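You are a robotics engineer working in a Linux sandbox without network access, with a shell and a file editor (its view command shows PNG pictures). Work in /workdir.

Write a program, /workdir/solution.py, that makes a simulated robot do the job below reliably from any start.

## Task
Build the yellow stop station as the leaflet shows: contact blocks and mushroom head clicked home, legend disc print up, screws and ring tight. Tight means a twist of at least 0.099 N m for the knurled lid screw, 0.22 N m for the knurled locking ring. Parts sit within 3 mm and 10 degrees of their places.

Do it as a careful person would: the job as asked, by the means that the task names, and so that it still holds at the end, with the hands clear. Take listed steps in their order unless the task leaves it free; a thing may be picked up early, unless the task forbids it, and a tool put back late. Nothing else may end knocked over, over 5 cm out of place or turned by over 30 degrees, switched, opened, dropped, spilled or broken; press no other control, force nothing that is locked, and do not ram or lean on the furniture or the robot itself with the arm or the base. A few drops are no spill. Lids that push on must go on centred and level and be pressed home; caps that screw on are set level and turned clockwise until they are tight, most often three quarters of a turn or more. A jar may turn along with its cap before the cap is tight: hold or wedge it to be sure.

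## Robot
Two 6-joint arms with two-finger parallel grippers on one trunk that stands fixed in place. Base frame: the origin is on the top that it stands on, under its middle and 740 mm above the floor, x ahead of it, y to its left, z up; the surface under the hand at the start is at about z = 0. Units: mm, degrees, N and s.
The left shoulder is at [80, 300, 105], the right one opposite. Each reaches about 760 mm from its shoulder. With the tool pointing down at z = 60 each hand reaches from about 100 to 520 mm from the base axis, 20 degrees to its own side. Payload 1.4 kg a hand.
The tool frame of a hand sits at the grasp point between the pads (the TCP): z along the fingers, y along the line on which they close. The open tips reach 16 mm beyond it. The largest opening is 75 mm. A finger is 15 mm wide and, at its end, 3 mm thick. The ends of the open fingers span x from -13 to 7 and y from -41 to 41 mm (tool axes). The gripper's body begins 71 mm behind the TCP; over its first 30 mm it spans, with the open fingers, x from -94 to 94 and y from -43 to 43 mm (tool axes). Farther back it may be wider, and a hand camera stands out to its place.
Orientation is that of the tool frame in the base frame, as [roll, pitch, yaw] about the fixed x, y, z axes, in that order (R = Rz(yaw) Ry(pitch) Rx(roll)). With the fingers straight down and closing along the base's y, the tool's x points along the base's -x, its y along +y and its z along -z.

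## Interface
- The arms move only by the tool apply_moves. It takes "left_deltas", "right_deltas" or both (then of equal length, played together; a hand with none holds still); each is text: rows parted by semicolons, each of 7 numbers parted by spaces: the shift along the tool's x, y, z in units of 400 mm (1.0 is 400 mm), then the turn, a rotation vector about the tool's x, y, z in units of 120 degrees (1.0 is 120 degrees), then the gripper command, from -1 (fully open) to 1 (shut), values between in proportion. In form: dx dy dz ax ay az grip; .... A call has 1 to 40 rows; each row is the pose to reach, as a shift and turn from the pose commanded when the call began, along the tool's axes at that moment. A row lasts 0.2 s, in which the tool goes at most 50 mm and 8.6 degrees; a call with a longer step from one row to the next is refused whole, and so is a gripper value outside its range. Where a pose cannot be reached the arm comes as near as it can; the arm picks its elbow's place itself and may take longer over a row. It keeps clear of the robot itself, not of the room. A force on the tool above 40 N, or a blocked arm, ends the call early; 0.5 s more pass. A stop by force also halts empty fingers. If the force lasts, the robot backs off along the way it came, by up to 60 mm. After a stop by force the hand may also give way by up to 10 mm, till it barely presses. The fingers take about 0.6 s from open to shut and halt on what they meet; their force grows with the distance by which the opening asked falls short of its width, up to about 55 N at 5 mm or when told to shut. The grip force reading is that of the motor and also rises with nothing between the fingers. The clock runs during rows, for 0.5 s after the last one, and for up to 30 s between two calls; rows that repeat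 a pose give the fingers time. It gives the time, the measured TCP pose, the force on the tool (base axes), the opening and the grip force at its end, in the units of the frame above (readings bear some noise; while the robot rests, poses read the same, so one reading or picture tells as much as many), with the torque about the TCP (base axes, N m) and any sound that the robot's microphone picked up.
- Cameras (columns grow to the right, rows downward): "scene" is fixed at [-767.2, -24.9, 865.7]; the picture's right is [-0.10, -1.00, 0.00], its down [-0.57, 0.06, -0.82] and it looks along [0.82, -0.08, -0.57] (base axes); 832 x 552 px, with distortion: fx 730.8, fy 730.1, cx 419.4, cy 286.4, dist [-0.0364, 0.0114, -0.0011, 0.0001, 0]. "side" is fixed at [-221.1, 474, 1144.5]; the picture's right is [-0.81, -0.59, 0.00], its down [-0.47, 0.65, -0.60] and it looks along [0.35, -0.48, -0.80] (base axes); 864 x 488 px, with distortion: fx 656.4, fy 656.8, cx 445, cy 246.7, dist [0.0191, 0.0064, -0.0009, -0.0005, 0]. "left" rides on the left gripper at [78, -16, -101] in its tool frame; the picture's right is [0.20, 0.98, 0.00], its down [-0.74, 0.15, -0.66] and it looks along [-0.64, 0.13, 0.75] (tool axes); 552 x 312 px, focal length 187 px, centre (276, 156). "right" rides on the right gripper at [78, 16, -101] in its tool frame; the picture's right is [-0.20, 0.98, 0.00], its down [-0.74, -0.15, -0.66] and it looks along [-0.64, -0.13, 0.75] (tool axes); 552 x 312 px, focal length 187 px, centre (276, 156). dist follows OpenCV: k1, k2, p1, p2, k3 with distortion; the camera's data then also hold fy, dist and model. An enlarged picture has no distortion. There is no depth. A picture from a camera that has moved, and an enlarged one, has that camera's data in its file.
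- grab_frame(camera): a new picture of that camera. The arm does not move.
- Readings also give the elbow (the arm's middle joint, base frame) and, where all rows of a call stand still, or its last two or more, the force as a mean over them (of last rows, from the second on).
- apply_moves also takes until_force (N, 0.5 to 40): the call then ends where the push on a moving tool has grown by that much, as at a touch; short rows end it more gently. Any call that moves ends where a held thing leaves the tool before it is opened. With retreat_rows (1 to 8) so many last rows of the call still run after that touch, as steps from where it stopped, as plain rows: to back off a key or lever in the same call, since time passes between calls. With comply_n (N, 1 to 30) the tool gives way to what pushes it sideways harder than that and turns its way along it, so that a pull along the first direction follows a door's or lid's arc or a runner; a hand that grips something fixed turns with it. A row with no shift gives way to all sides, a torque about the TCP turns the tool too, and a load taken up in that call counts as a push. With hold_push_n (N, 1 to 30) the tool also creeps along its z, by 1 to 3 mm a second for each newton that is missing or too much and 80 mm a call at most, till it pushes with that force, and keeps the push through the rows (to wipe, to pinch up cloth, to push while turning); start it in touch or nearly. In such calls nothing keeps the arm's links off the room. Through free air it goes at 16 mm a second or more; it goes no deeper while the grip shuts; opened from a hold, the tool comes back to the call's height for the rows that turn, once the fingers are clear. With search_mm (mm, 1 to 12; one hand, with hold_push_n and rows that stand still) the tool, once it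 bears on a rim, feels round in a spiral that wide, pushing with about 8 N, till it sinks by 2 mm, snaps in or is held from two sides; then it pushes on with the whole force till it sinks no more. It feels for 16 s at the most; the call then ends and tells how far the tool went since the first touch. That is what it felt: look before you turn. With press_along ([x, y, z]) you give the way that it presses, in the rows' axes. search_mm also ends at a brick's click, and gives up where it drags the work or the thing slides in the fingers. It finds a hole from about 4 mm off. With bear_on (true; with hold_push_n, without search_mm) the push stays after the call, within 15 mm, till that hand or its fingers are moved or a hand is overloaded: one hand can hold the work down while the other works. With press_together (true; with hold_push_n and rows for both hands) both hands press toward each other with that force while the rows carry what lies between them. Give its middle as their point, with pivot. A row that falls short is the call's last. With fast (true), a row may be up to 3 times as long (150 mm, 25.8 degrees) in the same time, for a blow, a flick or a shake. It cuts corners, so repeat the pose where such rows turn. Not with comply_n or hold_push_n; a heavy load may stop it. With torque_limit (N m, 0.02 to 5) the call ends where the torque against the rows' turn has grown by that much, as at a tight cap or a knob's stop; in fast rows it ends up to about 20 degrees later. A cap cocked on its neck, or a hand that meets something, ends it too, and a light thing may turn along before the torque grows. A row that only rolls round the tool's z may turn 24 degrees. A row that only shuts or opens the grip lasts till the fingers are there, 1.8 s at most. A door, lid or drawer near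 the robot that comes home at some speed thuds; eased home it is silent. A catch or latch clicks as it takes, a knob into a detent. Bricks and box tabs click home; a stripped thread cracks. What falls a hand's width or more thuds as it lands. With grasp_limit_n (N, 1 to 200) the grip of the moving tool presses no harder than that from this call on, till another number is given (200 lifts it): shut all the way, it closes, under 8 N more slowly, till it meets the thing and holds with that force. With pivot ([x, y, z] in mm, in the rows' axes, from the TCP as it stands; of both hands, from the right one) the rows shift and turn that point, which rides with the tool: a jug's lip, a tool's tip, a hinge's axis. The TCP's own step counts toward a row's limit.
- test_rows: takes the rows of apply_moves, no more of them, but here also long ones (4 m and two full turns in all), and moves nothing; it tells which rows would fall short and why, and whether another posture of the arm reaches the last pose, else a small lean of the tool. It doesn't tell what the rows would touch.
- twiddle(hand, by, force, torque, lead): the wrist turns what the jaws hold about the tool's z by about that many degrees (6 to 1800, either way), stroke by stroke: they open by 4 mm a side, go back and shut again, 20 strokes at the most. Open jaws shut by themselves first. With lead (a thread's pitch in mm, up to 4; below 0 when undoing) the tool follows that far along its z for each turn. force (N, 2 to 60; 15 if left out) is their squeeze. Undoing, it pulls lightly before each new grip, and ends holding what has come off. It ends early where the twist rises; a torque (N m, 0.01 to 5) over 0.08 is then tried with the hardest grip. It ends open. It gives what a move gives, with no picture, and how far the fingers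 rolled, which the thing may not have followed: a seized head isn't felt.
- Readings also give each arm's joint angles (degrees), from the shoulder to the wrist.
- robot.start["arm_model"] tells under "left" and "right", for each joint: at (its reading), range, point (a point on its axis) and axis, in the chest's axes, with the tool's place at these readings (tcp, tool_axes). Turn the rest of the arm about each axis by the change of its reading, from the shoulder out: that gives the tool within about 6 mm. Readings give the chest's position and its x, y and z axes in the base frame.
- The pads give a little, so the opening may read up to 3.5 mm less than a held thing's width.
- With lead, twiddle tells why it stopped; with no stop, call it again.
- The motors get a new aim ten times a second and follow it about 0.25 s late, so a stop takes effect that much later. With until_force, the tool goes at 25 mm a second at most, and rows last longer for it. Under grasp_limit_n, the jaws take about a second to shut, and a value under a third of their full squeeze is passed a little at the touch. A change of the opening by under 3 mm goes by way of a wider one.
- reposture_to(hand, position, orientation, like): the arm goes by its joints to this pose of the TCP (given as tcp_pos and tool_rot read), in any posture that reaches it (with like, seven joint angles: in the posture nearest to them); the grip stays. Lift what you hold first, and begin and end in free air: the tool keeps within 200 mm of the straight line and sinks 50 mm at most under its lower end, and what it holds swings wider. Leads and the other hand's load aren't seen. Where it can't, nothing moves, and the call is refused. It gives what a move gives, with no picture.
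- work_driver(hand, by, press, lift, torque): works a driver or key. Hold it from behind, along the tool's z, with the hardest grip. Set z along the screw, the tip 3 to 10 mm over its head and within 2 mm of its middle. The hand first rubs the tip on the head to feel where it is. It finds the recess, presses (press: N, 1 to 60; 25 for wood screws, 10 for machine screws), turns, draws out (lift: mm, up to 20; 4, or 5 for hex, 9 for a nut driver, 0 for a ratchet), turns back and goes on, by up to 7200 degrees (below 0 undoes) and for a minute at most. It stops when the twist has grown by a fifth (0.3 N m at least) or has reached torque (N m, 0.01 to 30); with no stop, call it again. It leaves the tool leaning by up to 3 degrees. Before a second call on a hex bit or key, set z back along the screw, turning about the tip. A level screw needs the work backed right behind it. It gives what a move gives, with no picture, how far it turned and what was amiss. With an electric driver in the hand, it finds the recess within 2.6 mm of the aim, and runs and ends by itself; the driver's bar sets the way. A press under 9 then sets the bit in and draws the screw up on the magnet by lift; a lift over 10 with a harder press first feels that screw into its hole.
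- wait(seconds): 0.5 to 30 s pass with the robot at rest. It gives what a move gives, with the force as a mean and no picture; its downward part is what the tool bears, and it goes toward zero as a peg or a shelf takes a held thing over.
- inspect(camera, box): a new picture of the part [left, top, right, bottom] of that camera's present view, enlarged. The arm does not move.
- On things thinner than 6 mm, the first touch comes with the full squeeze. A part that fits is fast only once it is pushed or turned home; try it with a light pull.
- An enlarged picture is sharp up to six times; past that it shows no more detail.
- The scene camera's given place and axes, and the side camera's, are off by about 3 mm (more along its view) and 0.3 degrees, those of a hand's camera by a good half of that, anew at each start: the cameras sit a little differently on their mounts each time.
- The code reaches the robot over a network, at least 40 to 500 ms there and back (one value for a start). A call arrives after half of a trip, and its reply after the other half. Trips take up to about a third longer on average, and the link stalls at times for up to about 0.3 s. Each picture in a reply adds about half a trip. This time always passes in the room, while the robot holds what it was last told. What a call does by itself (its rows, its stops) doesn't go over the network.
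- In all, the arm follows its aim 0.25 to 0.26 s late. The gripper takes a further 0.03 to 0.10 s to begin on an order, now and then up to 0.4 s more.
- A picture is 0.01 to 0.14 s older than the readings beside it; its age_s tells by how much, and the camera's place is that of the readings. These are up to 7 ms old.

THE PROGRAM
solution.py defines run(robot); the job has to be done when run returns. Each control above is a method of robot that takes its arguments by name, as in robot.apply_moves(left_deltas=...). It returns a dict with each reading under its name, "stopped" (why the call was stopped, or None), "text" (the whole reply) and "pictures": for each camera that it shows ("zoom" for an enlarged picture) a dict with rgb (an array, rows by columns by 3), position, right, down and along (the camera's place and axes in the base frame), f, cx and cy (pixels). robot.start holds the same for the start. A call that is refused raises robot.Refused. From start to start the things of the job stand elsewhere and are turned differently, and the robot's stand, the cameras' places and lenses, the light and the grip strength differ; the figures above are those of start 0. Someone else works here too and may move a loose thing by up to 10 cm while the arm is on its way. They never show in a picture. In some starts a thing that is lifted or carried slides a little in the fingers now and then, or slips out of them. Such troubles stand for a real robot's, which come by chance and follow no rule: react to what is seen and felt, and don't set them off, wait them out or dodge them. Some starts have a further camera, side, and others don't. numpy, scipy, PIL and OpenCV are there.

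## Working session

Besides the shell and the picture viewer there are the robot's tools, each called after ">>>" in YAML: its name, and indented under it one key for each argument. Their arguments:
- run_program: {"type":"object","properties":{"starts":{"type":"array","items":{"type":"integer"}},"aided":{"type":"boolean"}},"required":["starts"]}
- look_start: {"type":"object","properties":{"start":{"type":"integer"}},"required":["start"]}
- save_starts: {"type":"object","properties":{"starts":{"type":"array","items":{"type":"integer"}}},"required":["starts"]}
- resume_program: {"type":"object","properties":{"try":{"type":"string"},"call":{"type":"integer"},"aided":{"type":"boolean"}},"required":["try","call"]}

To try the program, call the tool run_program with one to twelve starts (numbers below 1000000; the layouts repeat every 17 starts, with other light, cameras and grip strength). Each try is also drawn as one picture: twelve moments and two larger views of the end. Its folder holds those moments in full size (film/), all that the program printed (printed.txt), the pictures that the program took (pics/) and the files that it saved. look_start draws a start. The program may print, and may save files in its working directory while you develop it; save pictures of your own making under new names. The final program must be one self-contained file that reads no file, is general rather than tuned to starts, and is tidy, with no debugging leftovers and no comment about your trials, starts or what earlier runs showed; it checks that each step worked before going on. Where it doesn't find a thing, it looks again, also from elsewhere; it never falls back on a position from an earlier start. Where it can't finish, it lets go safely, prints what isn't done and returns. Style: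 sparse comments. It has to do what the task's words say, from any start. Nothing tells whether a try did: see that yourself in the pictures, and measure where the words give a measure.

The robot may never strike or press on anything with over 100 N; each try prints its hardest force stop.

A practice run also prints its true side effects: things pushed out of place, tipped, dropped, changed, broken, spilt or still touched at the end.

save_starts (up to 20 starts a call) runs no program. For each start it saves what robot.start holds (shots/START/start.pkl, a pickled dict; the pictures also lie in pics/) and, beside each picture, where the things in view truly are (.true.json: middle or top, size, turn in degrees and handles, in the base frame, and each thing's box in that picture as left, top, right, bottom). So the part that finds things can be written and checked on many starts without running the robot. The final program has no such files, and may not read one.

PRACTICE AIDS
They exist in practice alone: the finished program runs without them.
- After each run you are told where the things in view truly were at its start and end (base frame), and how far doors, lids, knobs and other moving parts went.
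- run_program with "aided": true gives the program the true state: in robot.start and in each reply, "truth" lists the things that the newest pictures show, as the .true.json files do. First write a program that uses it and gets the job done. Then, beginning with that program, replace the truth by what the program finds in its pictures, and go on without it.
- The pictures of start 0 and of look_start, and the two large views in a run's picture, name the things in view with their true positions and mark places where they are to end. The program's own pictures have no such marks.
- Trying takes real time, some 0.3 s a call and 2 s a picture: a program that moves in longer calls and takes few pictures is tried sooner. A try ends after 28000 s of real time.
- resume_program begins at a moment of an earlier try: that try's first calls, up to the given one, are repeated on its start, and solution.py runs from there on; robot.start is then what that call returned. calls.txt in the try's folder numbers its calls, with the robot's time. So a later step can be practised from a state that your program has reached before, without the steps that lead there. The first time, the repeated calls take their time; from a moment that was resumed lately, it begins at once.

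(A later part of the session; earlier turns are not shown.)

```bash
cd /workdir && cat src/f_kinds.py src/g_planning.py
```

```text
# ---------------------------------------------------------------------------------------------- kinds of things

TIP = 14.1  # how far the fingertips reach beyond the tool point
PADS = shift(z=TIP - 3)
Body = collections.namedtuple("Body", "pose half corner ball")
# skew: how far the closing jaws can turn the part. give: how far the fingertips may stay short of the pose.
Grasp = collections.namedtuple("Grasp", "pose width cost skew give", defaults=(0, 0, 0))
Sign = collections.namedtuple("Sign", "colour material height radius")  # the patch that gives a thing away
LEAFLET_BOARD = shift(y=-96) @ turn("x", -30)
PEG = shift(45)  # where on the holder the disc lies
LEANS = (-35, -25, -12, 0, 12, 22, 32, 40, 46, 50)
ROUGH = 4.0  # the cost of a grasp that only serves to fetch or turn a part


def slab(x0, x1, y0, y1, z0, z1, corner=0.0, at=np.eye(4)):
    low, high = np.array([x0, y0, z0]), np.array([x1, y1, z1])
    return Body(at @ shift(*(low + high) / 2), (high - low) / 2, corner, 0)


def post(radius, z0, z1, at=np.eye(4)):
    return slab(-radius, radius, -radius, radius, z0, z1, radius, at)


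def carried(bodies, pose):
    return [body._replace(pose=pose @ body.pose) for body in bodies]


def pinch(height, azimuth, lean):
    """A tool pose with the pads over the origin and their lowest corner at a height."""
    drop = 3 * np.cos(np.radians(lean)) + 6 * abs(np.sin(np.radians(lean)))
    return shift(z=height + drop) @ turn("z", azimuth) @ turn("y", 180 - lean) @ inv(PADS)


def pinches(width, height, azimuths=(0,), rest=np.eye(4), leans=LEANS, **terms):
    return [Grasp(inv(rest) @ pinch(height, azimuth, lean), width, **terms) for azimuth in azimuths for lean in leans]


def rough(width, height, azimuths, rest=np.eye(4)):
    return pinches(width, height, azimuths, rest, (-40,) + LEANS, cost=ROUGH, skew=15, give=5)


def tipped(axis, degrees, centre, height):
    """A part turned about a point of its own axis, which then stands at a height over the origin."""
    return shift(z=height) @ turn(axis, degrees) @ shift(z=-centre)


class Kind:
    """fold: in how many turns about z it looks the same. rests: the ways in which it can lie, the usual one first.
    least: the share of its outline that a picture has to show."""

    def __init__(self, name, solids, bodies, sign=None, fold=1, grasps=(), rests=(np.eye(4),), least=0.58):
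        self.name, self.model, self.bodies, self.grasps, self.rests = name, Model(solids), bodies, grasps, rests
        self.sign, self.least = sign, least
        self.turns, self.round = turn("z", np.arange(fold) * 360 / fold), fold > 2
        balls = []
        for pose, half, corner, _ in bodies if grasps else []:
            grid = np.array(list(itertools.product(*(np.linspace(-h, h, 2 + int(h / 8)) for h in half))))
            grid[:, :2] *= np.minimum(1, (corner or 1e3) / (norm(grid[:, :2], axis=1, keepdims=True) + 1e-9))
            balls += list(move(pose, grid))
        self.balls = np.array(balls)

    def bottom(self, pose):
        return move(pose, self.model.points)[..., 2].min(-1)

    def yaws(self, rest, step):
        return turn("z", np.arange(0, 360 / len(self.turns) if abs(rest[2, 2]) > 0.99 else 360, step))

    @property
    def flips(self):
        """Turns end over end, which leave the outline much the same."""
        middle = shift(*self.model.middle)
        return [middle @ turn(axis, 180) @ inv(middle) for axis in ("" if self in (DISC, RING) else "xy")]

    def tumbles(self, floor):
        """Poses at all slants with the lowest point at a height."""
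        poses = [turn("y", slant) @ turn("z", roll) for slant in np.arange(0, 91 if self in (DISC, RING) else 181, 22.5)
                 for roll in range(0, 180 if slant % 180 and not self.round else 1, 30)]
        return [shift(z=floor - self.bottom(pose)) @ pose for pose in poses]


def block_kind(colour):
    flat, edgewise = tipped("y", 90, 20, 5.8), tipped("x", 90, 20, 16.8)
    grasps = pinches(33.6, 28) + pinches(33.6, 31, cost=0.4) + rough(11.6, 24, (90,))
    grasps += rough(33.6, 0.5, (0, 180), flat) + rough(11.6, 11, (90, 270), edgewise)
    grasps += rough(43, 0.5, (90, 270), shift(-1.5) @ flat)
    return Kind(colour + " block", block_solids(colour), [slab(-6, 6, -17, 17, 0, 40), slab(-3, 3, -4, 4, 40, 43.5)],
                Sign(colour, colour, 22, 14), 2, grasps, (np.eye(4), flat, edgewise))


def grommet_kind():
    flat, edgewise, inverted = tipped("y", 90, 9.6, 7.55), tipped("x", 90, 9.6, 10.5), tipped("y", 180, 9.6, 9.2)
    grasps = pinches(21, 10, skew=15) + rough(15, 4, (90,)) + rough(21, 1, (0, 180), flat)
    grasps += rough(18.8, 1, (90, 270), flat) + rough(18.8, 4, (0, 180), edgewise)
    grasps += rough(15, 4, (90, 270), edgewise) + rough(21, 3, (0,), inverted) + rough(15, 3, (90,), inverted)
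    return Kind("grommet", grommet_solids(), [slab(-7.5, 7.5, -10.5, 10.5, 0, 19)], Sign("drab", "rubber", 10, 9), 2,
                grasps, (np.eye(4), flat, edgewise, inverted))


def lid_kind():
    sides = tipped("y", 90, 17, 36.85), tipped("x", 90, 17, 35.85)
    propped = tipped("y", 142.3, 34.2, 22.5), tipped("x", 141.5, 34.2, 22.3)
    grasps = pinches(20.6, 36.5, range(0, 180, 15))
    for azimuth, wall in ((0, 34.45), (90, 35.45)):
        for y in (wall, -wall):
            rim = shift(-5, y) @ turn("z", azimuth) @ turn("y", 180)
            grasps += pinches(2.8, -11, (0,), rim, (0, 12, 25, 37, 50, 62), cost=ROUGH, skew=15)
        collar = shift(-42) @ turn("y", 90) @ turn("z", azimuth)
        grasps += pinches(20.6, -6, (0,), collar, (-30, -20, -10), cost=ROUGH, skew=15)
    walls = [slab(-37, 37, 33, 36, 0, 31), slab(34, 37, -36, 36, 0, 31)]
    bodies = walls + carried(walls, turn("z", 180)) + [slab(-37, 37, -36, 36, 31, 34), post(10.3, 34, 48.3), post(5, 48.3, 59.5)]
    return Kind("lid", lid_solids(), bodies, Sign("yellow", "yellow", 25, 36), 2, grasps, (np.eye(4), *sides, *propped))


def screw_kind():
    flat, inverted = tipped("y", 90, 6.8, 7.7), tipped("y", 180, 6.8, 6.85)
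    grasps = pinches(15.4, 1, (0, 180), flat, skew=25, give=2.5) + rough(15.4, 1, (0,), inverted)
    grasps += pinches(3.4, 0, (0, 180), shift(28) @ flat, cost=ROUGH, skew=65, give=6.5)
    return Kind("screw", screw_solids(), [post(7.7, 0, 13.7), post(1.7, -33.6, 0)], Sign("yellow", "brass", 8, 8), 24,
                grasps, (flat, inverted))


def ring_kind():
    rim = tipped("y", 90, 5, 15.65)
    grasps = pinches(31.3, 0.5) + rough(31.3, 9, (0, 180), rim) + rough(10, 20, (90, 270), rim)
    return Kind("ring", ring_solids(), [post(15.7, 0, 10)], Sign("grey", "steel", 10, 15), 24, grasps, (np.eye(4), rim), 0.45)


def head_kind():
    rim, inverted = tipped("y", 90, 14.5, 19.1), tipped("y", 180, 14.5, 7)
    grasps = pinches(38.2, 8) + rough(38.2, 12, (0, 180), rim) + rough(38.2, 0.5, (0,), inverted)
    return Kind("mushroom head", head_solids(), [post(11.2, 0, 10.2), post(19.1, 10.2, 21.5)], Sign("red", "red", 17, 17),
                24, grasps, (np.eye(4), rim, inverted))


def base_kind():
    half = [slab(-37, 37, 33.2, 36, 10, 42), slab(34.2, 37, -36, 36, 10, 42)]
    half += [post(5.3, 10, 47.5, shift(28, y)) for y in (27, -27)]
    return Kind("base", base_solids(), [slab(-70, 70, -60, 60, 0, 10)] + half + carried(half, turn("z", 180)),
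                Sign("dark", "black", 30, 36), 2, least=0.5)


def leaflet_kind():
    bodies = [slab(-213, 213, -3, back, -100, up, at=LEAFLET_BOARD) for back, up in ((8, 306), (85, 250), (170, 175))]
    return Kind("leaflet", [box(-210, 210, 0, 3, 0, 303, "white").moved(LEAFLET_BOARD)], bodies)


RED_BLOCK, GREEN_BLOCK, GROMMET, SCREW = block_kind("red"), block_kind("green"), grommet_kind(), screw_kind()
LID, RING, HEAD, BASE, LEAFLET = lid_kind(), ring_kind(), head_kind(), base_kind(), leaflet_kind()
DISC = Kind("legend disc", disc_solids(), [post(28.3, 0, 2)], Sign("yellow", "lemon", 31, 25), 24,
            pinches(56.6, -3.5) + pinches(56.6, -0.5, cost=2, leans=(0, 12)), (shift(z=30), np.eye(4)))
HOLDER = Kind("holder", holder_solids(), [slab(-80, 80, -20, 20, 0, 18), post(16, 18, 35, PEG)], least=0.45)
# ---------------------------------------------------------------------------------------------- planning

# Balls that cover an arm: the link that carries each, its place there and its radius.
ARM_BALLS = np.array([
    (0, 0, 0, -60, 42), (1, 0, 0, 0, 50), (1, 0, 0, 90, 40), (1, 0, 0, 180, 40), (2, 0, 0, 0, 52), (2, 45, 0, 55, 50),
    (2, 120, 0, 60, 36), (2, 180, 0, 60, 36), (3, 0, 0, 0, 44), (4, 0, 0, 0, 42), (4, 0, 0, 55, 42),
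    (6, -44, 0, -120, 41), (6, 84, 16, -107, 22), (6, 25, 8, -107, 14), (6, 55, 12, -107, 14)]
    + [(6, x, y, -80, 23) for x in (-76, -44, -12) for y in (-30, 0, 30)])
FINGER_BALLS = np.array([(x, r + inner, z, r) for z, front, back, count, inner, r in (
    (12.6, 4.7, -4.7, 3, 0, 1.5), (6, 4.3, -9.5, 3, 0, 2), (-2, 3.6, -15.5, 3, 0, 2.6), (-12, 2.8, -23.5, 4, 0.5, 3.6),
    (-25, 0, -35, 3, 0.5, 6.5), (-42, -3, -50, 3, 0.5, 11), (-58, -7, -65, 3, 0.5, 14))
    for x in np.linspace(front, back, count)])
MAST = [post(60, 0, 50), post(48, 50, 110), post(32, 0, 520, shift(z=90) @ turn("y", -21))]
FOOTINGS = [slab(19, 102, y - 110, y + 110, 0, 58) for y in (300, -300)]  # as the robot keeps clear of them
HOME, TUCKED = np.array([0.0, -15, 100, 68, 90, 0]), np.array([0.0, -27, 119, 66, 90, 0])
STRETCHED = 22  # the elbow's angle at which the arm has next to no reach left
FAR = 20.0


def arm_balls(arm, q, gap, load=()):
    """Centres and radii of the balls that cover an arm in some postures, and the points that it carries."""
    frames = shift(*arm.belief.mean[arm.stand]) @ links(arm.name, q + arm.errors(q))
    places = np.c_[ARM_BALLS[:, 1:4] * [1, 1 if arm.name == "right" else -1, 1], np.ones(len(ARM_BALLS))]
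    centres = [np.einsum("nsij,sj->nsi", frames[:, ARM_BALLS[:, 0], :3], places)]
    finger = FINGER_BALLS[:, :3] + np.reshape(gap, (-1, 1, 1)) * [0, 0.5, 0]
    centres += [move(frames[:, 6], points) for points in (finger, finger * [1, -1, 1], np.reshape(load, (-1, 3)))]
    return np.concatenate(centres, 1), np.r_[ARM_BALLS[:, 4], np.tile(FINGER_BALLS[:, 3], 2), np.ones(len(load))]


class Space:
    """The room that one arm has to move in. later: once the other arm has made way."""

    def __init__(self, world, arm, without=(), later=False):
        self.arm, other = arm, world.other(arm)
        centres, radii = arm_balls(other, (other.parked if later else other.joints)[None], other.gap)
        bodies = MAST + FOOTINGS + [Body(shift(*c), np.zeros(3), 0, r + 10) for c, r in zip(centres[0], radii) if r > 4]
        for thing in world.known():
            if thing.hand is not arm and thing not in without:
                bodies += carried(thing.bodies, thing.pose)
        poses, self.half, self.corner, self.ball = (np.array(column) for column in zip(*bodies))
        self.centres, self.axes = poses[:, :3, 3], poses[:, :3, :3]

    def distance(self, centres, radii):
        """From each ball to the nearest body, up to FAR."""
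        bound = norm(self.half, axis=1) + self.ball + FAR
        squares = (centres**2).sum(1)[:, None] - 2 * centres @ self.centres.T + (self.centres**2).sum(1)
        i, j = np.nonzero(squares < (bound + radii[:, None])**2)
        d = abs(np.einsum("ni,nij->nj", centres[i] - self.centres[j], self.axes[j])) - self.half[j]
        flat = d[:, :2] + self.corner[j, None]
        d = np.c_[norm(np.maximum(flat, 0), axis=1) + np.minimum(flat.max(1), 0) - self.corner[j], d[:, 2]]
        gaps = np.full(len(centres), FAR)
        np.minimum.at(gaps, i, norm(np.maximum(d, 0), axis=1) + np.minimum(d.max(1), 0) - self.ball[j] - radii[i])
        return gaps

    def clearance(self, q, gap, load=()):
        gap, gaps = np.broadcast_to(gap, len(q)), [np.zeros(0)]
        for k in range(0, len(q), 100):
            centres, radii = arm_balls(self.arm, q[k:k + 100], gap[k:k + 100], load)
            own = norm(centres[:, 11:, None] - centres[:, None, :4], axis=3) - radii[11:, None] - radii[:4]
            centres, radii = centres[:, 2:], radii[2:]
            room = self.distance(centres.reshape(-1, 3), np.tile(radii, len(centres))).reshape(len(centres), -1)
            height = centres[..., 2] - radii + 2.5 * (radii < 2.1)  # the fingertips may touch the table
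            gaps.append(np.minimum(np.minimum(room, height).min(1), own.min((1, 2)) - 5))
        return np.concatenate(gaps)

    def blocks_view(self, tools, points):
        """Whether something stands between the hand camera at each tool pose and each point."""
        rays = np.linspace(points, (tools @ self.arm.bracket)[:, :3, 3], 9)[1:5].reshape(-1, 3)
        return self.distance(rays, np.zeros(len(rays))).reshape(4, -1).min(0) < 0

    def strain(self, ways, gap):
        """How awkward each way is; a way is a few tool poses, the first one at the work. inf if it can't be gone."""
        q = self.arm.joints_for(ways)
        margin = np.minimum(np.minimum(q - LOWEST, HIGHEST - q).min(2), (q[..., 2] - STRETCHED) / 2).min(0)
        cost, k = np.full(len(margin), np.inf), np.flatnonzero(margin > 2)
        gap, clear = np.broadcast_to(gap, len(margin)), np.full(len(margin), FAR)
        for step in q:
            clear[k] = np.minimum(clear[k], self.clearance(step[k], gap[k]))
            k = k[clear[k] > 0.7]
        cost[k] = 4 * np.exp(-margin[k] / 5) + 3 * np.exp(-clear[k] / 1.5) + ((q[0, k, 4:] - [90, 0])**2) @ [2e-4, 3e-5]
        cost[k] += 20 * np.exp((STRETCHED - q[:, k, 2].min(0)) / 6)
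        for joints in self.arm.barred:
            cost[k] += 12 * np.exp(-((q[:, k] - joints)**2).sum(2).min(0) / 200)
        return cost

    def route(self, goal, gap, load=()):
        """Densely spaced joint angles from where the arm is to the goal."""
        start, rng = self.arm.joints, np.random.default_rng(0)
        ends = self.clearance(np.array([start, goal]), gap, load)
        lifts = [[q + share * (HOME - q) * [0, 1, 1, 1, 1, 0] for share in (0, 0.15, 0.3, 0.6, 1)] for q in (start, goal)]
        detours = [(a, b) for a in lifts[0] for b in lifts[1]]
        detours.sort(key=lambda via: abs(np.diff([start, *via, goal], axis=0))[:, :4].sum())
        for _ in range(150):
            scatter = rng.normal(size=(2, 6)) * [15, 15, 15, 20, 15, 25] * rng.random()
            detours.append(np.clip([lift[rng.integers(5)] for lift in lifts] + scatter, LOWEST + 20, HIGHEST - 3))
        best, best_path = -np.inf, None
        for via in detours:
            corners = np.array([start, *via, goal])
            path = np.concatenate([np.linspace(a, b, 1 + int(abs((b - a) * [1, 1, 1, 1, 0.6, 0.3]).max() / 1.2), False)
                                   for a, b in zip(corners, corners[1:])] + [[goal]])
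            tips = forward(self.arm.name, path)[:, :3, 3]
            wanted = np.minimum(ends[:, None] - 1 + 0.12 * norm(tips - tips[[0, -1], None], axis=2), 14).min(0)
            spare = (self.clearance(path, gap, load) - wanted).min()
            if spare > best:
                best, best_path = spare, path
            if spare >= 0:
                break
        if best < -4 or ends[1] < -2:
            self.arm.barred.append(goal)
            raise Trouble("there is no free way for the arm")
        return best_path


def approach(poses, rise=12.0, back=30.0):
    return np.stack([poses, shift(z=rise / 2) @ poses, shift(z=rise) @ poses, shift(z=rise) @ poses @ shift(z=-back)])


def leaning(poses):
    return np.degrees(np.arctan2(-poses[..., 2, 0], -poses[..., 2, 2]))


def bent(tools, skew, up, gap, give):
    """Tool poses turned about the vertical through the pads, raised, and drawn back till the tips clear the table."""
    pads = (tools @ PADS)[..., :3, 3].T
    tools = shift(z=up) @ shift(*pads) @ turn("z", skew) @ shift(*-pads) @ tools
    x, y, z, height = (tools @ shift(z=TIP))[..., 2, :].T
    back = np.clip((6 * abs(x) + (gap / 2 + 3) * abs(y) - height - 0.5) / np.hypot(x, z), 0, give) / np.hypot(x, z)
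    return tools @ shift(back * x, 0, back * z)


def opening(grasp, skew=0):
    return min(grasp.width + 10 + 19 * np.tan(np.radians(abs(skew))), 75)


# Heights above a place: where the fingers let go, where the part can first touch, and where it is well clear.
Place = collections.namedtuple("Place", "pose release entry clear lean force")
# Ways to bend a grasp that doesn't fit as it is: degrees to turn it about the vertical and mm to raise it.
MAKESHIFTS = [(s * skew, 0) for skew in (8, 15, 25, 35, 45, 55, 65) for s in (1, -1)]
MAKESHIFTS += [(skew, up) for skew in (0, 15, -15) for up in (2, 4, 6)] + [(0, 0)]
LET_FALL = 5  # from how high a part may be let go over the table


def grasp_costs(space, kind, grasps, poses, place=None, makeshift=None):
    """For each pose of a part, each grasp and each of the part's like turns, the cost of holding it so."""
    skew, up = makeshift or (0, 0)
    tools = poses[:, None, None] @ kind.turns @ np.array([g.pose for g in grasps])[:, None]
    cost = 14 * abs(tools[..., 2, 1]) + [[g.cost / 2 + abs(skew) / 10 + 1.5 * up if abs(skew) <= g.skew and up < g.width / 2
                                          else np.inf] for g in grasps]
    gaps = np.zeros(cost.shape) + [[g.width + 5 if place else opening(g, skew)] for g in grasps]
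    gives = np.zeros(cost.shape) + [[g.give] for g in grasps]
    usable = (abs(tools[..., 2, 1]) < (0.75 if makeshift else 0.1)) & (tools[..., 2, 2] < -0.5) & (cost < np.inf)
    if place:
        usable &= [[g.cost < ROUGH] for g in grasps]
        cost += np.polyval([1.5, 0, 1, 0], np.square((leaning(tools) - place.lean) / 20))
        ways = approach(shift(z=place.release) @ tools[usable], place.clear - place.release, 0)
    else:
        cost += np.square((leaning(tools) - 10) / 50)
        ways = approach(bent(tools[usable], skew, up, gaps[usable], gives[usable]))
        cost[usable] += 6 * space.blocks_view(ways[2], (tools[usable] @ PADS)[:, :3, 3])
    cost[usable] += np.max([space.strain(ways, gaps[usable] - less) for less in ((0, 6) if place else (0,))], 0)
    return np.where(usable, cost, np.inf)


def fitting_costs(space, kind, grasps, places, makeshift=None):
    """For each place, grasp and like turn, the cost of putting a part in."""
    station = space.arm.world.station.pose
    costs = [grasp_costs(space, kind, grasps, (station @ place.pose)[None], place, makeshift)[0] for place in places]
    return np.array(costs) + norm(station[:3, 3] - SHOULDER[space.arm.name]) / 100


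def free_spots(world, thing, count=6):
    """Places on the table, well apart, where a part can be set down."""
    hull = ConvexHull(world.ground).equations
    grid = np.stack(np.meshgrid(np.arange(60, 520, 12.0), np.arange(-500, 500, 12.0), [14.0]), -1).reshape(-1, 3)
    grid = grid[(grid[:, :2] @ hull[:, :2].T + hull[:, 2]).max(1) < -15]
    size = norm(move(thing.kind.rests[0], thing.kind.balls)[:, :2], axis=1).max()
    space = Space(world, world.arms[0], [thing], later=True)
    room = space.distance(grid, np.full(len(grid), size + 15)) + 15
    reach = np.array([norm((grid - SHOULDER[arm.name])[:, :2], axis=1) for arm in world.arms])
    merit = np.where(room > 6, room - abs(reach - 270).min(0) / 8, -np.inf)
    spots = []
    for bonus in [-reach.max(0) / 3] + [0] * (count - 1):
        if merit.max() > -np.inf:
            spots.append(grid[(merit + bonus).argmax(), :2])
            merit[norm(grid[:, :2] - spots[-1], axis=1) < 90] = -np.inf
    return spots


def stopovers(world, thing, spaces, ends):
    """Poses on the table, the costs for each arm and grasp of putting a part there, and of the rest of the way."""
    kind = thing.kind
    rests = [rest for rest in kind.rests if kind.bottom(rest) < 1][:None if thing.fallen else 1]
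    poses = np.array([shift(*spot) @ yaw @ rest for spot in free_spots(world, thing, 4 if len(rests) > 1 else 6)
                      for rest in rests for yaw in kind.yaws(rest, 22.5)])
    if not len(poses):
        raise Trouble("there is no room on the table")
    picks, falls = (np.stack([grasp_costs(space, kind, kind.grasps, shift(z=up) @ poses).min(2) for space in spaces], 1)
                    for up in (0, LET_FALL))
    puts = np.minimum(picks, falls + 2)
    hops = np.array([(pick + puts).min((1, 2)) for pick in picks])
    hops += norm(poses[:, None, :2, 3] - poses[:, :2, 3], axis=2) / 300
    rest = (picks + ends).min((1, 2))
    for _ in range(3):
        rest = np.minimum(rest, (hops + rest + 5).min(1))
    return poses, puts, rest + 5 + norm(poses[:, :2, 3] - thing.pose[:2, 3], axis=1) / 300


def choose_grasp(world, thing, places):
    """How the cheapest way to one of the places begins: arm, grasp, makeshift, and whether it leads straight there."""
    kind, spaces = thing.kind, [Space(world, arm, [thing], later=True) for arm in world.arms]
    ends = np.array([fitting_costs(space, kind, kind.grasps, places).min((0, 2)) for space in spaces])
    for variants in ([None], [None] + MAKESHIFTS):
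        picks = np.array([[grasp_costs(space, kind, kind.grasps, thing.pose[None], None, variant)[0]
                           + 2 * (not space.arm.met) + 4 * bool(variant) for space in spaces] for variant in variants])
        picks += world.whims(picks.shape[:3])[..., None]
        if picks.min() < 9:
            break
    total = (picks[0].min(2) + ends)[None]
    if picks.min() < np.inf and not total.min() < ends.min() + 7:
        _, puts, rest = stopovers(world, thing, spaces, ends)
        total = np.r_[total, [picks.min((0, 3)) + (puts + np.minimum(rest, 99)[:, None, None]).min(0)]]
    if total.min() == np.inf:
        raise Trouble(f"no grasp brings the {kind.name} to its place")
    detour, side, index = np.unravel_index(total.argmin(), total.shape)
    picks = picks[:None if detour else 1, side, index]
    variant, like = np.unravel_index(picks.argmin(), picks.shape)
    grasp = kind.grasps[index]._replace(pose=kind.turns[like] @ kind.grasps[index].pose)
    log("  plan", kind.name, thing.pose[:3, 3], world.arms[side].name, "total %.1f" % total.min(), "via table" if detour else "direct", "lean %.0f" % leaning(thing.pose @ grasp.pose), "w", grasp.width, grasp.cost, variants[variant], "tilt %.2f" % (thing.pose @ grasp.pose)[2, 1], "up", thing.pose[2, :3], "askew" * thing.askew)  #dbg
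    return world.arms[side], grasp, variants[variant] or (0, 0), not detour


def choose_place(world, arm, places):
    """The place that the held part is best put in, and in which of its like turns."""
    held = [Grasp(inv(arm.load.local), arm.gap)]
    costs = fitting_costs(Space(world, arm), arm.load.kind, held, places, (0, 0))[:, 0]
    index, like = np.unravel_index((costs + world.whims(costs.shape) / 2).argmin(), costs.shape)
    log("  target", index, "%.1f" % costs.min())  #dbg
    return (places[index], arm.load.kind.turns[like]) if costs.min() < 22 else (None, None)


def choose_stopover(world, arm, places):
    """A pose on the table for the held part. If it is held so that no rest can be reached, any low pose."""
    thing, kind, space = arm.load, arm.load.kind, Space(world, arm)
    spaces = [Space(world, either, [thing], later=True) for either in world.arms]
    held = [Grasp(inv(thing.local), arm.gap)]
    ends = np.array([fitting_costs(either, kind, kind.grasps, places).min((0, 2)) for either in spaces])
    poses, _, rest = stopovers(world, thing, spaces, ends)
    anyhow = np.array([shift(*spot) @ pinch(2, azimuth, 12) @ thing.local
                       for spot in free_spots(world, thing) for azimuth in (-45, 0, 45)])
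    anyhow = shift(z=np.maximum(2 - kind.bottom(anyhow), 0)) @ anyhow
    poses = np.concatenate([poses, shift(z=LET_FALL) @ poses, anyhow])
    rest = np.r_[np.minimum(rest, 99), np.minimum(rest, 99) + 2, np.full(len(anyhow), 90)]
    costs = grasp_costs(space, kind, held, poses, None, (0, 0))[:, 0] + rest[:, None]
    index, like = np.unravel_index(costs.argmin(), costs.shape)
    log("  target table", poses[index][:3, 3], "up", poses[index][2, :3], "%.1f" % costs.min(), "rest %.1f" % rest[index])  #dbg
    if costs.min() == np.inf:
        raise Trouble(f"the {kind.name} can't be set down as it is held")
    return poses[index] @ kind.turns[like]
```

```bash
cd /workdir && cat src/h_search.py src/i_survey.py
```

```text
# ---------------------------------------------------------------------------------------------- finding things

LEAFLET_PRINT = [(153, 0, 235), (-48, 0, 143), (-149, 0, 138), (56, 0, 111), (-100, 0, 61), (102, 0, 48)]  # yellow
HUES = dict(red="red", green="green", yellow="yellow", brass="yellow", lemon="yellow")
CELL = 3.0
CELLS = np.stack(np.meshgrid(np.arange(-120, 780, CELL), np.arange(-750, 750, CELL)), -1)


def table_tone(view, eye):
    """The features of the table, which is the bluest large surface."""
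    f = view.sample_at(move(inv(eye), np.insert(CELLS[50:-50:3, 40:-60:3], 2, 0, -1)), view.features, np.nan)
    f = f[~np.isnan(f[..., 0])] if np.isfinite(f[..., 0]).sum() > 50 else view.features[::8, ::8].reshape(-1, 3)
    f = f[f[:, 0] >= np.percentile(f[:, 0], 30)]
    warmth = f[:, 1] + f[:, 2]
    return np.median(f[warmth < np.percentile(warmth, 15) + 0.1], 0)


def colour_classes(view, tone):
    light, a, b = np.moveaxis(view.features - tone, -1, 0)
    plain, grey = (abs(a - 0.1) < 0.35) & (abs(b - 0.15) < 0.45), 1.9 * a + 2.7 * b
    light = light - np.percentile(np.r_[light[plain & (grey < 0.3) & (light > -0.7)], 0], 60)
    grey, dim = np.clip(grey / 0.5 - 0.3, 0, 1), np.clip(-light / 0.5 - 0.3, 0, 1)
    maps = dict(red=(a > 0.7) & (a > 0.95 * b), yellow=(b > 0.65) & (a < 0.95 * b) & (a > -0.3), green=a < -0.45,
                dark=plain * np.clip(-light / 0.4 - 1.4, 0, 1), drab=plain * np.maximum(dim, 0.7 * grey),
                grey=plain * grey * (light > -0.6), table=plain * (grey < 0.7) * (dim < 0.7))
    return {name: image.astype(np.float32) for name, image in maps.items()}


def overview(camera):
    view = camera.shoot()
    camera.tone = table_tone(view, camera.eye)
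    return view, colour_classes(view, camera.tone)


def leaflet_pose(cameras):
    """Searches the pose in which the leaflet's print and its lower edge match what the cameras show."""
    spots = move(LEAFLET_BOARD, LEAFLET_PRINT)
    sheet = move(LEAFLET_BOARD, [(x, 0, z) for x in (-200, -20, 200) for z in (12, 90, 190)])
    front = np.array([(x, -112, 0) for x in (-205, -100, 0, 100, 205)])
    sights = [(*overview(camera), inv(camera.eye)) for camera in cameras]

    def match(x, y, yaw, blur):
        poses, scores = shift(x, y) @ turn("z", yaw), []
        for view, maps, seen in sights:
            maps = cv2.GaussianBlur(np.dstack([maps["yellow"], maps["table"]]), (0, 0), blur)
            on, beside, ahead = (view.sample_at(move(seen @ poses, p), maps, 0) for p in (spots, sheet, front))
            scores.append(np.sqrt(on[..., 0]).mean(1) - beside.sum(2).mean(1) / 2 + ahead[..., 1].mean(1) / 3)
        return np.array(scores)

    guesses = np.array([(r * np.cos(a), r * np.sin(a), np.degrees(a) - 90 + turned) for r in range(360, 800, 20)
                        for a in np.arange(-0.9, 0.9, 20 / r) for turned in range(-70, 71, 7)])
    for step, blur in ((8, 7), (3, 4), (1, 2.5)):
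        best = guesses[(np.maximum(match(*guesses.T, blur), 0)**2).sum(0).argmax()]
        guesses = best + np.array(list(itertools.product(range(-3, 4), repeat=3))) * [step, step, step / 3]
    log("  leaflet", best, match(*best[:, None], 2.5).ravel())  #dbg
    return shift(*best[:2]) @ turn("z", best[2]) if match(*best[:, None], 2.5).max() > 0.72 else None


def holder_pose(cameras, disc):
    """The pose of the holder under the disc in which its top covers least of what looks like table."""
    poses = shift(*disc.pose[:2, 3]) @ turn("z", np.arange(0, 360, 2)) @ inv(PEG)
    top, score = [(x, y, 18) for x in range(-75, 10, 6) for y in (-16, -8, 0, 8, 16)], 0
    for camera in cameras:
        view, maps = overview(camera)
        score += view.sample_at(move(inv(camera.eye) @ poses, top), maps["drab"] - maps["table"], 0).mean(1)
    return poses[score.argmax()]


def worth_a_look(world, points):
    """Which points of the table the hands can reach and nothing fixed stands on."""
    x, y, _ = np.moveaxis(points, -1, 0)
    fine = (np.hypot(x - 60, abs(y) - 300) < 720) & (np.hypot(x, y) > 62) & (x > -60)
    fine &= (abs(x - 55) > 42) | (abs(abs(y) - 300) > 105)
    if not world.station.lost:
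        fine &= norm(points - world.station.middle, axis=-1) < 560
    if not world.leaflet.lost:
        along, behind, _ = np.moveaxis(move(inv(world.leaflet.pose), points), -1, 0)
        fine &= behind < np.where(abs(along) < 210, -85, 80)
    return fine


def hidden(camera, spot):
    """Whether the robot itself stands in the way to a spot."""
    eye = camera.eye[:3, 3]
    balls = [(move(MAST[2].pose, np.outer(range(-300, 260, 30), [0, 0, 1])), np.full(19, 28))]
    for arm in camera.world.arms:
        centres, radii = arm_balls(arm, arm.joints[None], arm.gap)
        balls.append((centres[0, :4], radii[:4]) if arm is camera else (centres[0], radii))
    centres, radii = (np.concatenate(column) for column in zip(*balls))
    share = np.clip((centres - eye) @ (spot - eye) / norm(spot - eye)**2, 0, 1)
    return (norm(eye + np.outer(share, spot - eye) - centres, axis=1) < 0.8 * radii).any()


def likely_spots(camera, view, maps, kind, fallen):
    """Places with a patch of the kind's colour and size that no known thing accounts for, the likeliest first."""
    world, (colour, material, height, radius) = camera.world, kind.sign
    points = np.insert(CELLS, 2, height, -1)
    patch, table = (view.sample_at(move(inv(camera.eye), points), maps[name], 0) for name in (colour, "table"))
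    inner, outer = (cv2.GaussianBlur(patch, (0, 0), k * radius / CELL) for k in (0.6, 1.5))
    floor = 0.6 * (norm(points - world.station.middle, axis=2) < 120) if fallen and not world.station.lost else 0
    score = (inner - outer) * np.clip(cv2.GaussianBlur(table, (0, 0), 2 * radius / CELL) * 4 - 0.8, floor, 1)
    size = int(2 * radius / CELL) | 1
    peaks = (score > (0.04 if kind is RING else 0.12)) & (score == cv2.dilate(score, np.ones((size, size))))
    spots = points[peaks][np.argsort(-score[peaks])]
    vague = [thing for thing in world.known() if thing.kind.sign and camera.doubt(thing) > 2.5]
    for spot in spots[worth_a_look(world, spots)]:
        ground = camera.behind(spot, *vague)[1]
        apart = HUES.get(ground) != HUES.get(material) or ground == "steel"
        if (ground == "table" or fallen and apart and ground != "finger") and not hidden(camera, spot):
            yield spot


def silhouette(kind, pixels, size, band):
    """A template that weighs the patch of the kind's colour against a band round it."""
    image = np.zeros(size, np.uint8)
    for solid, corners in zip(kind.model.solids, np.split(pixels, kind.model.firsts)):
        if solid.weight > 0:
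            hull = cv2.convexHull(np.int32(corners * 8))
            cv2.fillConvexPoly(image, hull, 1 + (solid.material == kind.sign.material), shift=3)
    patch = np.float32(image == 2)
    rim = cv2.dilate(patch, np.ones((2 * band + 1,) * 2)) * (image == 0)
    return patch / (patch.sum() + 1) - rim / (rim.sum() + 1)


def hunches(camera, view, maps, kind, spot, rests):
    """Poses near a spot in which the kind's silhouette covers its colour well, each with its score and rest."""
    (colour, _, _, radius), eye, seen = kind.sign, camera.eye, inv(camera.eye)
    scale = view.focal / move(seen, [spot])[0, 2]
    shrink = min(1.0, (0.7 if radius > 20 else 1.4) / scale)
    reach, half = (int(scale * shrink * mm) for mm in (20 + 0.5 * radius, 1.5 * (kind.model.size + 5)))
    centre = view.project(move(seen, [spot]))[0]
    image = cv2.warpAffine(cv2.GaussianBlur(maps[colour], (0, 0), 0.4 / shrink),
                           np.c_[shrink * np.eye(2), half + reach - shrink * centre], (2 * (half + reach),) * 2)

    def aimed(pose, pixel):
        middle, way = move(pose, [kind.model.middle])[0], eye[:3, :3] @ view.rays([pixel])[0]
        return shift(*eye[:3, 3] + way * (middle[2] - eye[2, 3]) / way[2] - middle) @ pose

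    for rest in rests:
        found = []
        for pose in kind.yaws(rest, 15) @ rest:
            pixels = (view.project(move(seen @ aimed(pose, centre), kind.model.points)) - centre) * shrink + half
            template = silhouette(kind, np.clip(pixels, -999, 999), (2 * half, 2 * half), max(2, int(4 * scale * shrink)))
            _, score, _, corner = cv2.minMaxLoc(cv2.matchTemplate(image, template, cv2.TM_CCORR))
            found.append((score, aimed(pose, centre + (np.array(corner) - reach) / shrink), rest))
        scores = np.array([score for score, _, _ in found])
        peaks = (scores >= np.roll(scores, 1)) & (scores >= np.roll(scores, -1)) & (scores > 0.2)
        yield from (found[k] for k in np.flatnonzero(peaks))


def identify(camera, view, maps, kind, spot, others, fallen=False, hints=()):
    """How a kind of thing near a spot explains the view best: a merit up to 1, its pose, and its rest if it has one.
    hints are slanted poses that other views have suggested."""
    def judge(score, pose, rest, doubt, handicap):
        guess, doubt = inv(camera.eye) @ pose, doubt + camera.belief.predict(camera.terms(pose))
        fit = Fit(view, kind.model, guess, doubt, others, guess)
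        fit = fit if rest is not None else Fit(view, kind.model, fit.pose, doubt, others, fit.pose)
        debug_hunch(view, kind, score, fit, camera.eye)  #dbg
        cover = min(score / (0.8 if kind.sign.material in HUES else 0.5), 1)
        seen = fit.support > 0.55 and fit.length > 2.2 * kind.model.size
        return seen * ((2 * fit.support + cover) / 3 - handicap), camera.eye @ fit.pose, rest

    def best(rests, count):
        return sorted(hunches(camera, view, maps, kind, spot, rests), key=lambda hunch: -hunch[0])[:count]

    verdicts = [(0, None, None)]
    for number, rest in enumerate(kind.rests[:None if fallen else 1]):
        verdicts += [judge(score, pose, rest, spread(pose, 3, 1.5, 0.5, 8), 0.02 * (number > 0))
                     for score, pose, _ in best([rest], 4)]
    if fallen and max(merit for merit, _, _ in verdicts) < 0.88:
        floor = max(camera.behind(spot, *(t for t in camera.world.things if t.kind is kind))[0][2], 0)
        slanted = best(kind.tumbles(floor if floor < 100 else 0), 12)
        verdicts += [judge(score, pose, None, spread(pose, 4, 8, 12, 12), 0.1) for score, pose, _ in slanted]
        _, pose, rest = max(verdicts, key=lambda verdict: verdict[0])
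        if slanted and pose is not None:
            flips = [pose @ flip for flip in kind.flips] if rest is None else []
            verdicts += [judge(slanted[0][0], pose, None, spread(pose, 4, 6, 10, 10), handicap)
                         for poses, handicap in ((flips, 0.1), (hints, 0.07)) for pose in poses]
    return max(verdicts, key=lambda verdict: verdict[0])


def levelled(kind, pose, rest):
    """The nearest pose in which a kind of thing lies in that rest."""
    pose = max(pose @ kind.turns, key=lambda M: M[2, :3] @ rest[2, :3]) @ inv(rest)
    return shift(*pose[:2, 3]) @ turn("z", np.degrees(np.arctan2(pose[1, 0], pose[0, 0]))) @ rest


def nearest_like(kind, pose, reference):
    return max(pose @ kind.turns, key=lambda M: np.trace(inv(M) @ reference))


def recognise(camera, kind, spot):
    """Takes a close picture of a spot. If a thing of that kind is there, it is measured and returned."""
    world, view = camera.world, camera.shoot_at([spot], 25 + kind.model.size)
    things = [t for t in world.things if t.kind is kind and not t.hand]
    near = [t for t in things if not t.lost and norm((t.middle - spot)[:2]) < 3 * camera.doubt(t) + 25]
    lost = sorted((t for t in things if t.lost), key=lambda t: not t.fallen)
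    maps, others = colour_classes(view, camera.tone), camera.around(*near)
    merit, pose, rest = identify(camera, view, maps, kind, spot, others, any(t.fallen for t in near or lost),
                                 [t.pose for t in near if t.askew])
    debug_recognise(camera, view, kind, spot, others, pose, merit, rest)  #dbg
    rivals = [other for other in (HEAD, RED_BLOCK) if other is not kind and kind.sign.colour == "red"]
    if merit < 0.7 or any(identify(camera, view, maps, other, spot, others)[0] > merit for other in rivals):
        return None
    middle = move(pose, [kind.model.middle])[0]
    near = [t for t in near if norm((t.middle - middle)[:2]) < 3 * camera.doubt(t) + 20]
    thing = min(near, key=lambda t: norm(t.middle - middle), default=lost[0] if lost else None)
    if thing is None or Space(world, world.arms[0], [thing]).distance(middle[None], np.zeros(1))[0] < 0:
        return None
    guess = pose if rest is None else levelled(kind, pose, rest)
    if not thing.lost:
        guess = nearest_like(kind, guess, thing.pose)
        error = untwist(inv(guess) @ thing.pose)
        alike = norm(error[3:]) < 25 and (rest is None) == thing.askew and abs(guess[2, 3] - thing.pose[2, 3]) < 15
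        if alike and camera.measure(view, thing, nearest_like(kind, pose, guess)):
            return thing
        thing.lose()
    guess = guess if thing.last is None else nearest_like(kind, guess, thing.last)
    thing.put(guess, spread(guess, 40, *((20, 15) if rest is None else (0.2, 0.1)), 20), askew=rest is None)
    if camera.measure(view, thing, nearest_like(kind, pose, guess)):
        return thing
    thing.anchor = None
    return None


def scan(camera, misses=None):
    """Forgets the things that the camera shows to be gone, and looks for those that are missing.
    misses gathers where a kind was sought in vain, so that further scans get on to other spots."""
    world, (view, maps), misses = camera.world, overview(camera), [] if misses is None else misses
    for thing in world.known():
        if thing.kind.sign and thing.kind is not RING and not thing.hand:
            points = thing.middle + (3 * camera.doubt(thing) + 6) * (np.indices((7, 7, 7)).reshape(3, 1, -1).T / 3 - 1)
            if view.sample_at(move(inv(camera.eye), points), maps["table"], 0).min() > 0.9:
                log("  GONE", thing.kind.name, thing.middle, camera.name)  #dbg
                thing.lose()
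    for kind in dict.fromkeys(thing.kind for thing in world.things if thing.kind.sign):
        things, tries = [t for t in world.things if t.kind is kind and not t.hand], 3
        spots = likely_spots(camera, view, maps, kind, any(t.lost and t.fallen for t in things))
        while tries and any(t.lost or camera.doubt(t) > 2.5 for t in things):
            spot = next(spots, None)
            if spot is None:
                break
            eyes = [eye for other, place, eye in misses if other is kind and norm(place - spot) < 15]
            if len(eyes) < 3 and all(norm(eye - camera.eye[:3, 3]) > 40 for eye in eyes):
                if recognise(camera, kind, spot) is None:
                    misses.append((kind, spot, camera.eye[:3, 3]))
                    tries -= 1
# ---------------------------------------------------------------------------------------------- looking round

PARTS = [BASE, LID, DISC, HEAD, RED_BLOCK, RED_BLOCK, GREEN_BLOCK, SCREW, SCREW, GROMMET, GROMMET, RING]
LOOKOUTS = np.array([(0, -15, 100, 85, 90, 0), (0, 8, 78, 80, 90, 0), (0, 25, 55, 75, 90, 0), (0, -5, 98, 87, 90, 100),
                     (0, -5, 98, 87, 90, -100)], float)
SWING = np.eye(6)[0]


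class World:
    def __init__(self, robot):
        self.robot, self.belief = robot, Belief()
        self.arms = [Arm(self, side) for side in ("right", "left")]
        self.fixed = [Camera(self, name) for name in ("scene", "side") if name in robot.start["pictures"]]
        self.things = [Thing(self.belief, kind) for kind in PARTS + [HOLDER, LEAFLET]]
        self.station, self.holder, self.leaflet = self.things[0], self.things[-2], self.things[-1]
        self.ground = [SHOULDER[arm.name][:2] for arm in self.arms] + [np.zeros(2)]
        self.visited = [arm_balls(arm, arm.joints[None], arm.gap) for arm in self.arms]
        self.filled, self.latched, self.popped = [], [], False
        self.setbacks, self.rng = 0, np.random.default_rng(0)

    def whims(self, shape):
        """Random costs that grow while a step keeps failing, so that it is tried in other ways."""
        return 1.5 * min(self.setbacks, 4) * self.rng.random(shape)

    def known(self):
        return [thing for thing in self.things if not thing.lost]

    def other(self, arm):
        return self.arms[arm is self.arms[0]]

    @property
    def nearest_arm(self):
        return min(self.arms, key=lambda arm: norm(self.station.middle - SHOULDER[arm.name]))


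def find_leaflet(world, cameras):
    """Places the leaflet, and a wall behind it that keeps the arms from going further than where they began."""
    pose = leaflet_pose(cameras)
    if pose is not None:
        back = max([85] + [(move(inv(pose), balls[0])[:, 1] + radii).max() + 3 for balls, radii in world.visited])
        world.leaflet.put(pose, np.eye(6))
        world.leaflet.bodies = LEAFLET.bodies + [slab(-900, 900, back, 500, 0, 900)]
    return pose is not None


def park(arm):
    """Tucks an arm in, then swings it as far aside as there is known to be room."""
    swings = np.arange(30, -31, -6) * np.sign(SHOULDER[arm.name][1])
    goals = TUCKED + np.outer(np.r_[arm.joints[0], swings], SWING)
    room = Space(arm.world, arm).clearance(goals, arm.gap)
    aside = goals[1 + room[1:].argmax()]
    if abs(arm.joints - aside).max() > 7:
        if room[0] > 10 and abs(arm.joints - goals[0]).max() > 7:
            arm.travel(goals[0])
        if not arm.world.leaflet.lost:
            arm.travel(aside)
    arm.parked = arm.joints


def sight(arm, q, points):
    """How well the hand camera would show each point from each posture, from 0 to 1."""
    tools = np.array([arm.pose_at(joints) for joints in q])
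    X = move(inv(tools @ arm.bracket), points)
    u, v = np.moveaxis(arm.whole.project(X) / arm.whole.size * 2 - 1, -1, 0)
    return (abs(u) < 0.85) * (v > -0.85) * (v < np.where(abs(u) < 0.5, -0.15, 0.5)) * np.exp(-norm(X, axis=2) / 350)


def lookouts(world, points, count):
    """Moves the hands to one posture after another that shows most of the points not seen yet, and yields them."""
    wanted, shapes = np.ones(len(points)), [TUCKED] if world.leaflet.lost else LOOKOUTS
    postures = np.array([q + swing * SWING for q in shapes for swing in range(-90, 91, 15)])
    for _ in range(count):
        gains = np.array([sight(arm, postures, points) * (1 if arm.met else 0.4) for arm in world.arms])
        for arm, gain in zip(world.arms, gains):
            gain[Space(world, arm).clearance(postures, 75, arm.cargo) < 18] = 0
            gain[(postures[:, 0] * np.sign(SHOULDER[arm.name][1]) > 0) & world.leaflet.lost] = 0
        side, k = np.unravel_index((gains @ wanted).argmax(), gains.shape[:2])
        if not gains[side, k].any():
            return
        wanted *= 1 - np.minimum(2.2 * gains[side, k], 0.9)
        world.arms[side].travel(postures[k], 75)
        yield world.arms[side]


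def search(world, things):
    """Looks from one place after another, first where they were last, until the things are found."""
    def stations():
        yield from world.fixed
        for thing in things:
            if thing.lost and thing.last is not None:
                yield from lookouts(world, np.indices((5, 5, 1)).reshape(3, -1).T * 45.0 - [90, 90, 0]
                                    + [*thing.last[:2, 3], 10], 2)
        points = np.insert(CELLS[::12, ::12].reshape(-1, 2), 2, 10, 1)
        for k, arm in enumerate(lookouts(world, points[worth_a_look(world, points)], 10)):
            yield from [arm] + (world.fixed if k % 3 == 0 else [])

    cameras, misses = stations(), []
    while any(thing.lost for thing in things):
        camera = next(cameras, None)
        if camera is None:
            for thing in things:
                thing.fallen |= thing.lost and bool(thing.kind.grasps)
            return False
        scan(camera, misses)
    return True


def find_station(world):
    if not search(world, [world.station]):
        raise Trouble("the base is not to be seen")


def vantages(arm, point, stands):
    """Moves the hand to look down on a point from some sides and heights, as far as it can, and yields it each time."""
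    out = point - SHOULDER[arm.name]
    for yaw, height in stands:
        poses = np.array([shift(*point) @ shift(z=height) @ turn("z", np.degrees(np.arctan2(out[1], out[0])))
                          @ turn("y", 180 - lean) @ turn("z", -yaw) @ shift(z=-back)
                          for back in (0, 60) for lean in (15, 30, 45, 60)])
        q = arm.joints_for(poses)
        q = q[((q > LOWEST + 2) & (q < HIGHEST - 2)).all(1)]
        q = q[Space(arm.world, arm).clearance(q, arm.gap, arm.cargo) > 15]
        if len(q):
            arm.travel(q[0])
            yield arm


def meet(world, arm):
    """Learns an arm's errors by looking at its fingers, and at the station from several sides."""
    station = world.station
    park(world.other(arm))
    for gap in (75, 40):
        arm.open(gap)
        arm.find_fingers()
    above = station.pose[:3, 3] + [0, 0, station.model.points[:, 2].max() / 2]
    for _ in vantages(arm, above, ((0, 130), (60, 100), (-60, 100), (0, 80))):
        arm.met |= arm.measure(arm.view_of(station, border=25 + 2 * arm.doubt(station)), station)
        scan(arm)
        if station.lost:
            break
    if not arm.met:
        raise Trouble(f"the {arm.name} hand doesn't see the base")


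def find_holder(world):
    """Places the holder under the disc that lies on its peg."""
    holder, disc = world.holder, next((t for t in world.known() if t.kind is DISC and not t.hand), None)
    if disc is None or abs(disc.pose[2, 3] - DISC.rests[0][2, 3]) > 5 or disc.fallen:
        return
    if holder.lost or norm((holder.pose @ PEG - disc.pose)[:2, 3]) > 10:
        holder.anchor = None
        cameras = world.fixed + list(lookouts(world, [disc.middle], 1))
        pose = holder_pose(cameras, disc)
        holder.put(pose, spread(pose, 2, 0.2, 0.1, 3))
        poses, views = pose @ PEG @ turn("z", np.arange(-18, 19, 4)) @ inv(PEG), [c.view_of(holder, border=30) for c in cameras]
        support, pose = max((camera.best_of(view, holder, poses, spread(pose, 3, 2, 0.5, 2))
                             for camera, view in zip(cameras, views)), key=lambda fit: fit[0])
        if support > HOLDER.least:
            holder.put(levelled(HOLDER, pose, np.eye(4)), spread(pose, 2, 0.2, 0.1, 3))


def survey(world):
    """Finds what stands on the table. Parts that stay missing are sought again when their turn comes."""
    find_leaflet(world, world.fixed)
    for camera in world.fixed:
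        scan(camera)
    for arm in world.arms:
        arm.open(10)
        park(arm)
    find_station(world)
    meet(world, world.nearest_arm)
    ahead = [(x, y, 150) for x in (450, 550, 650) for y in range(-100, 200, 50)]
    if world.leaflet.lost and not any(find_leaflet(world, world.fixed + [hand]) for hand in lookouts(world, ahead, 5)):
        raise Trouble("the leaflet is not to be seen")
    search(world, [thing for thing in world.things if thing.kind.sign])
    find_holder(world)
    world.ground += [thing.pose[:2, 3] for thing in world.known()]
```

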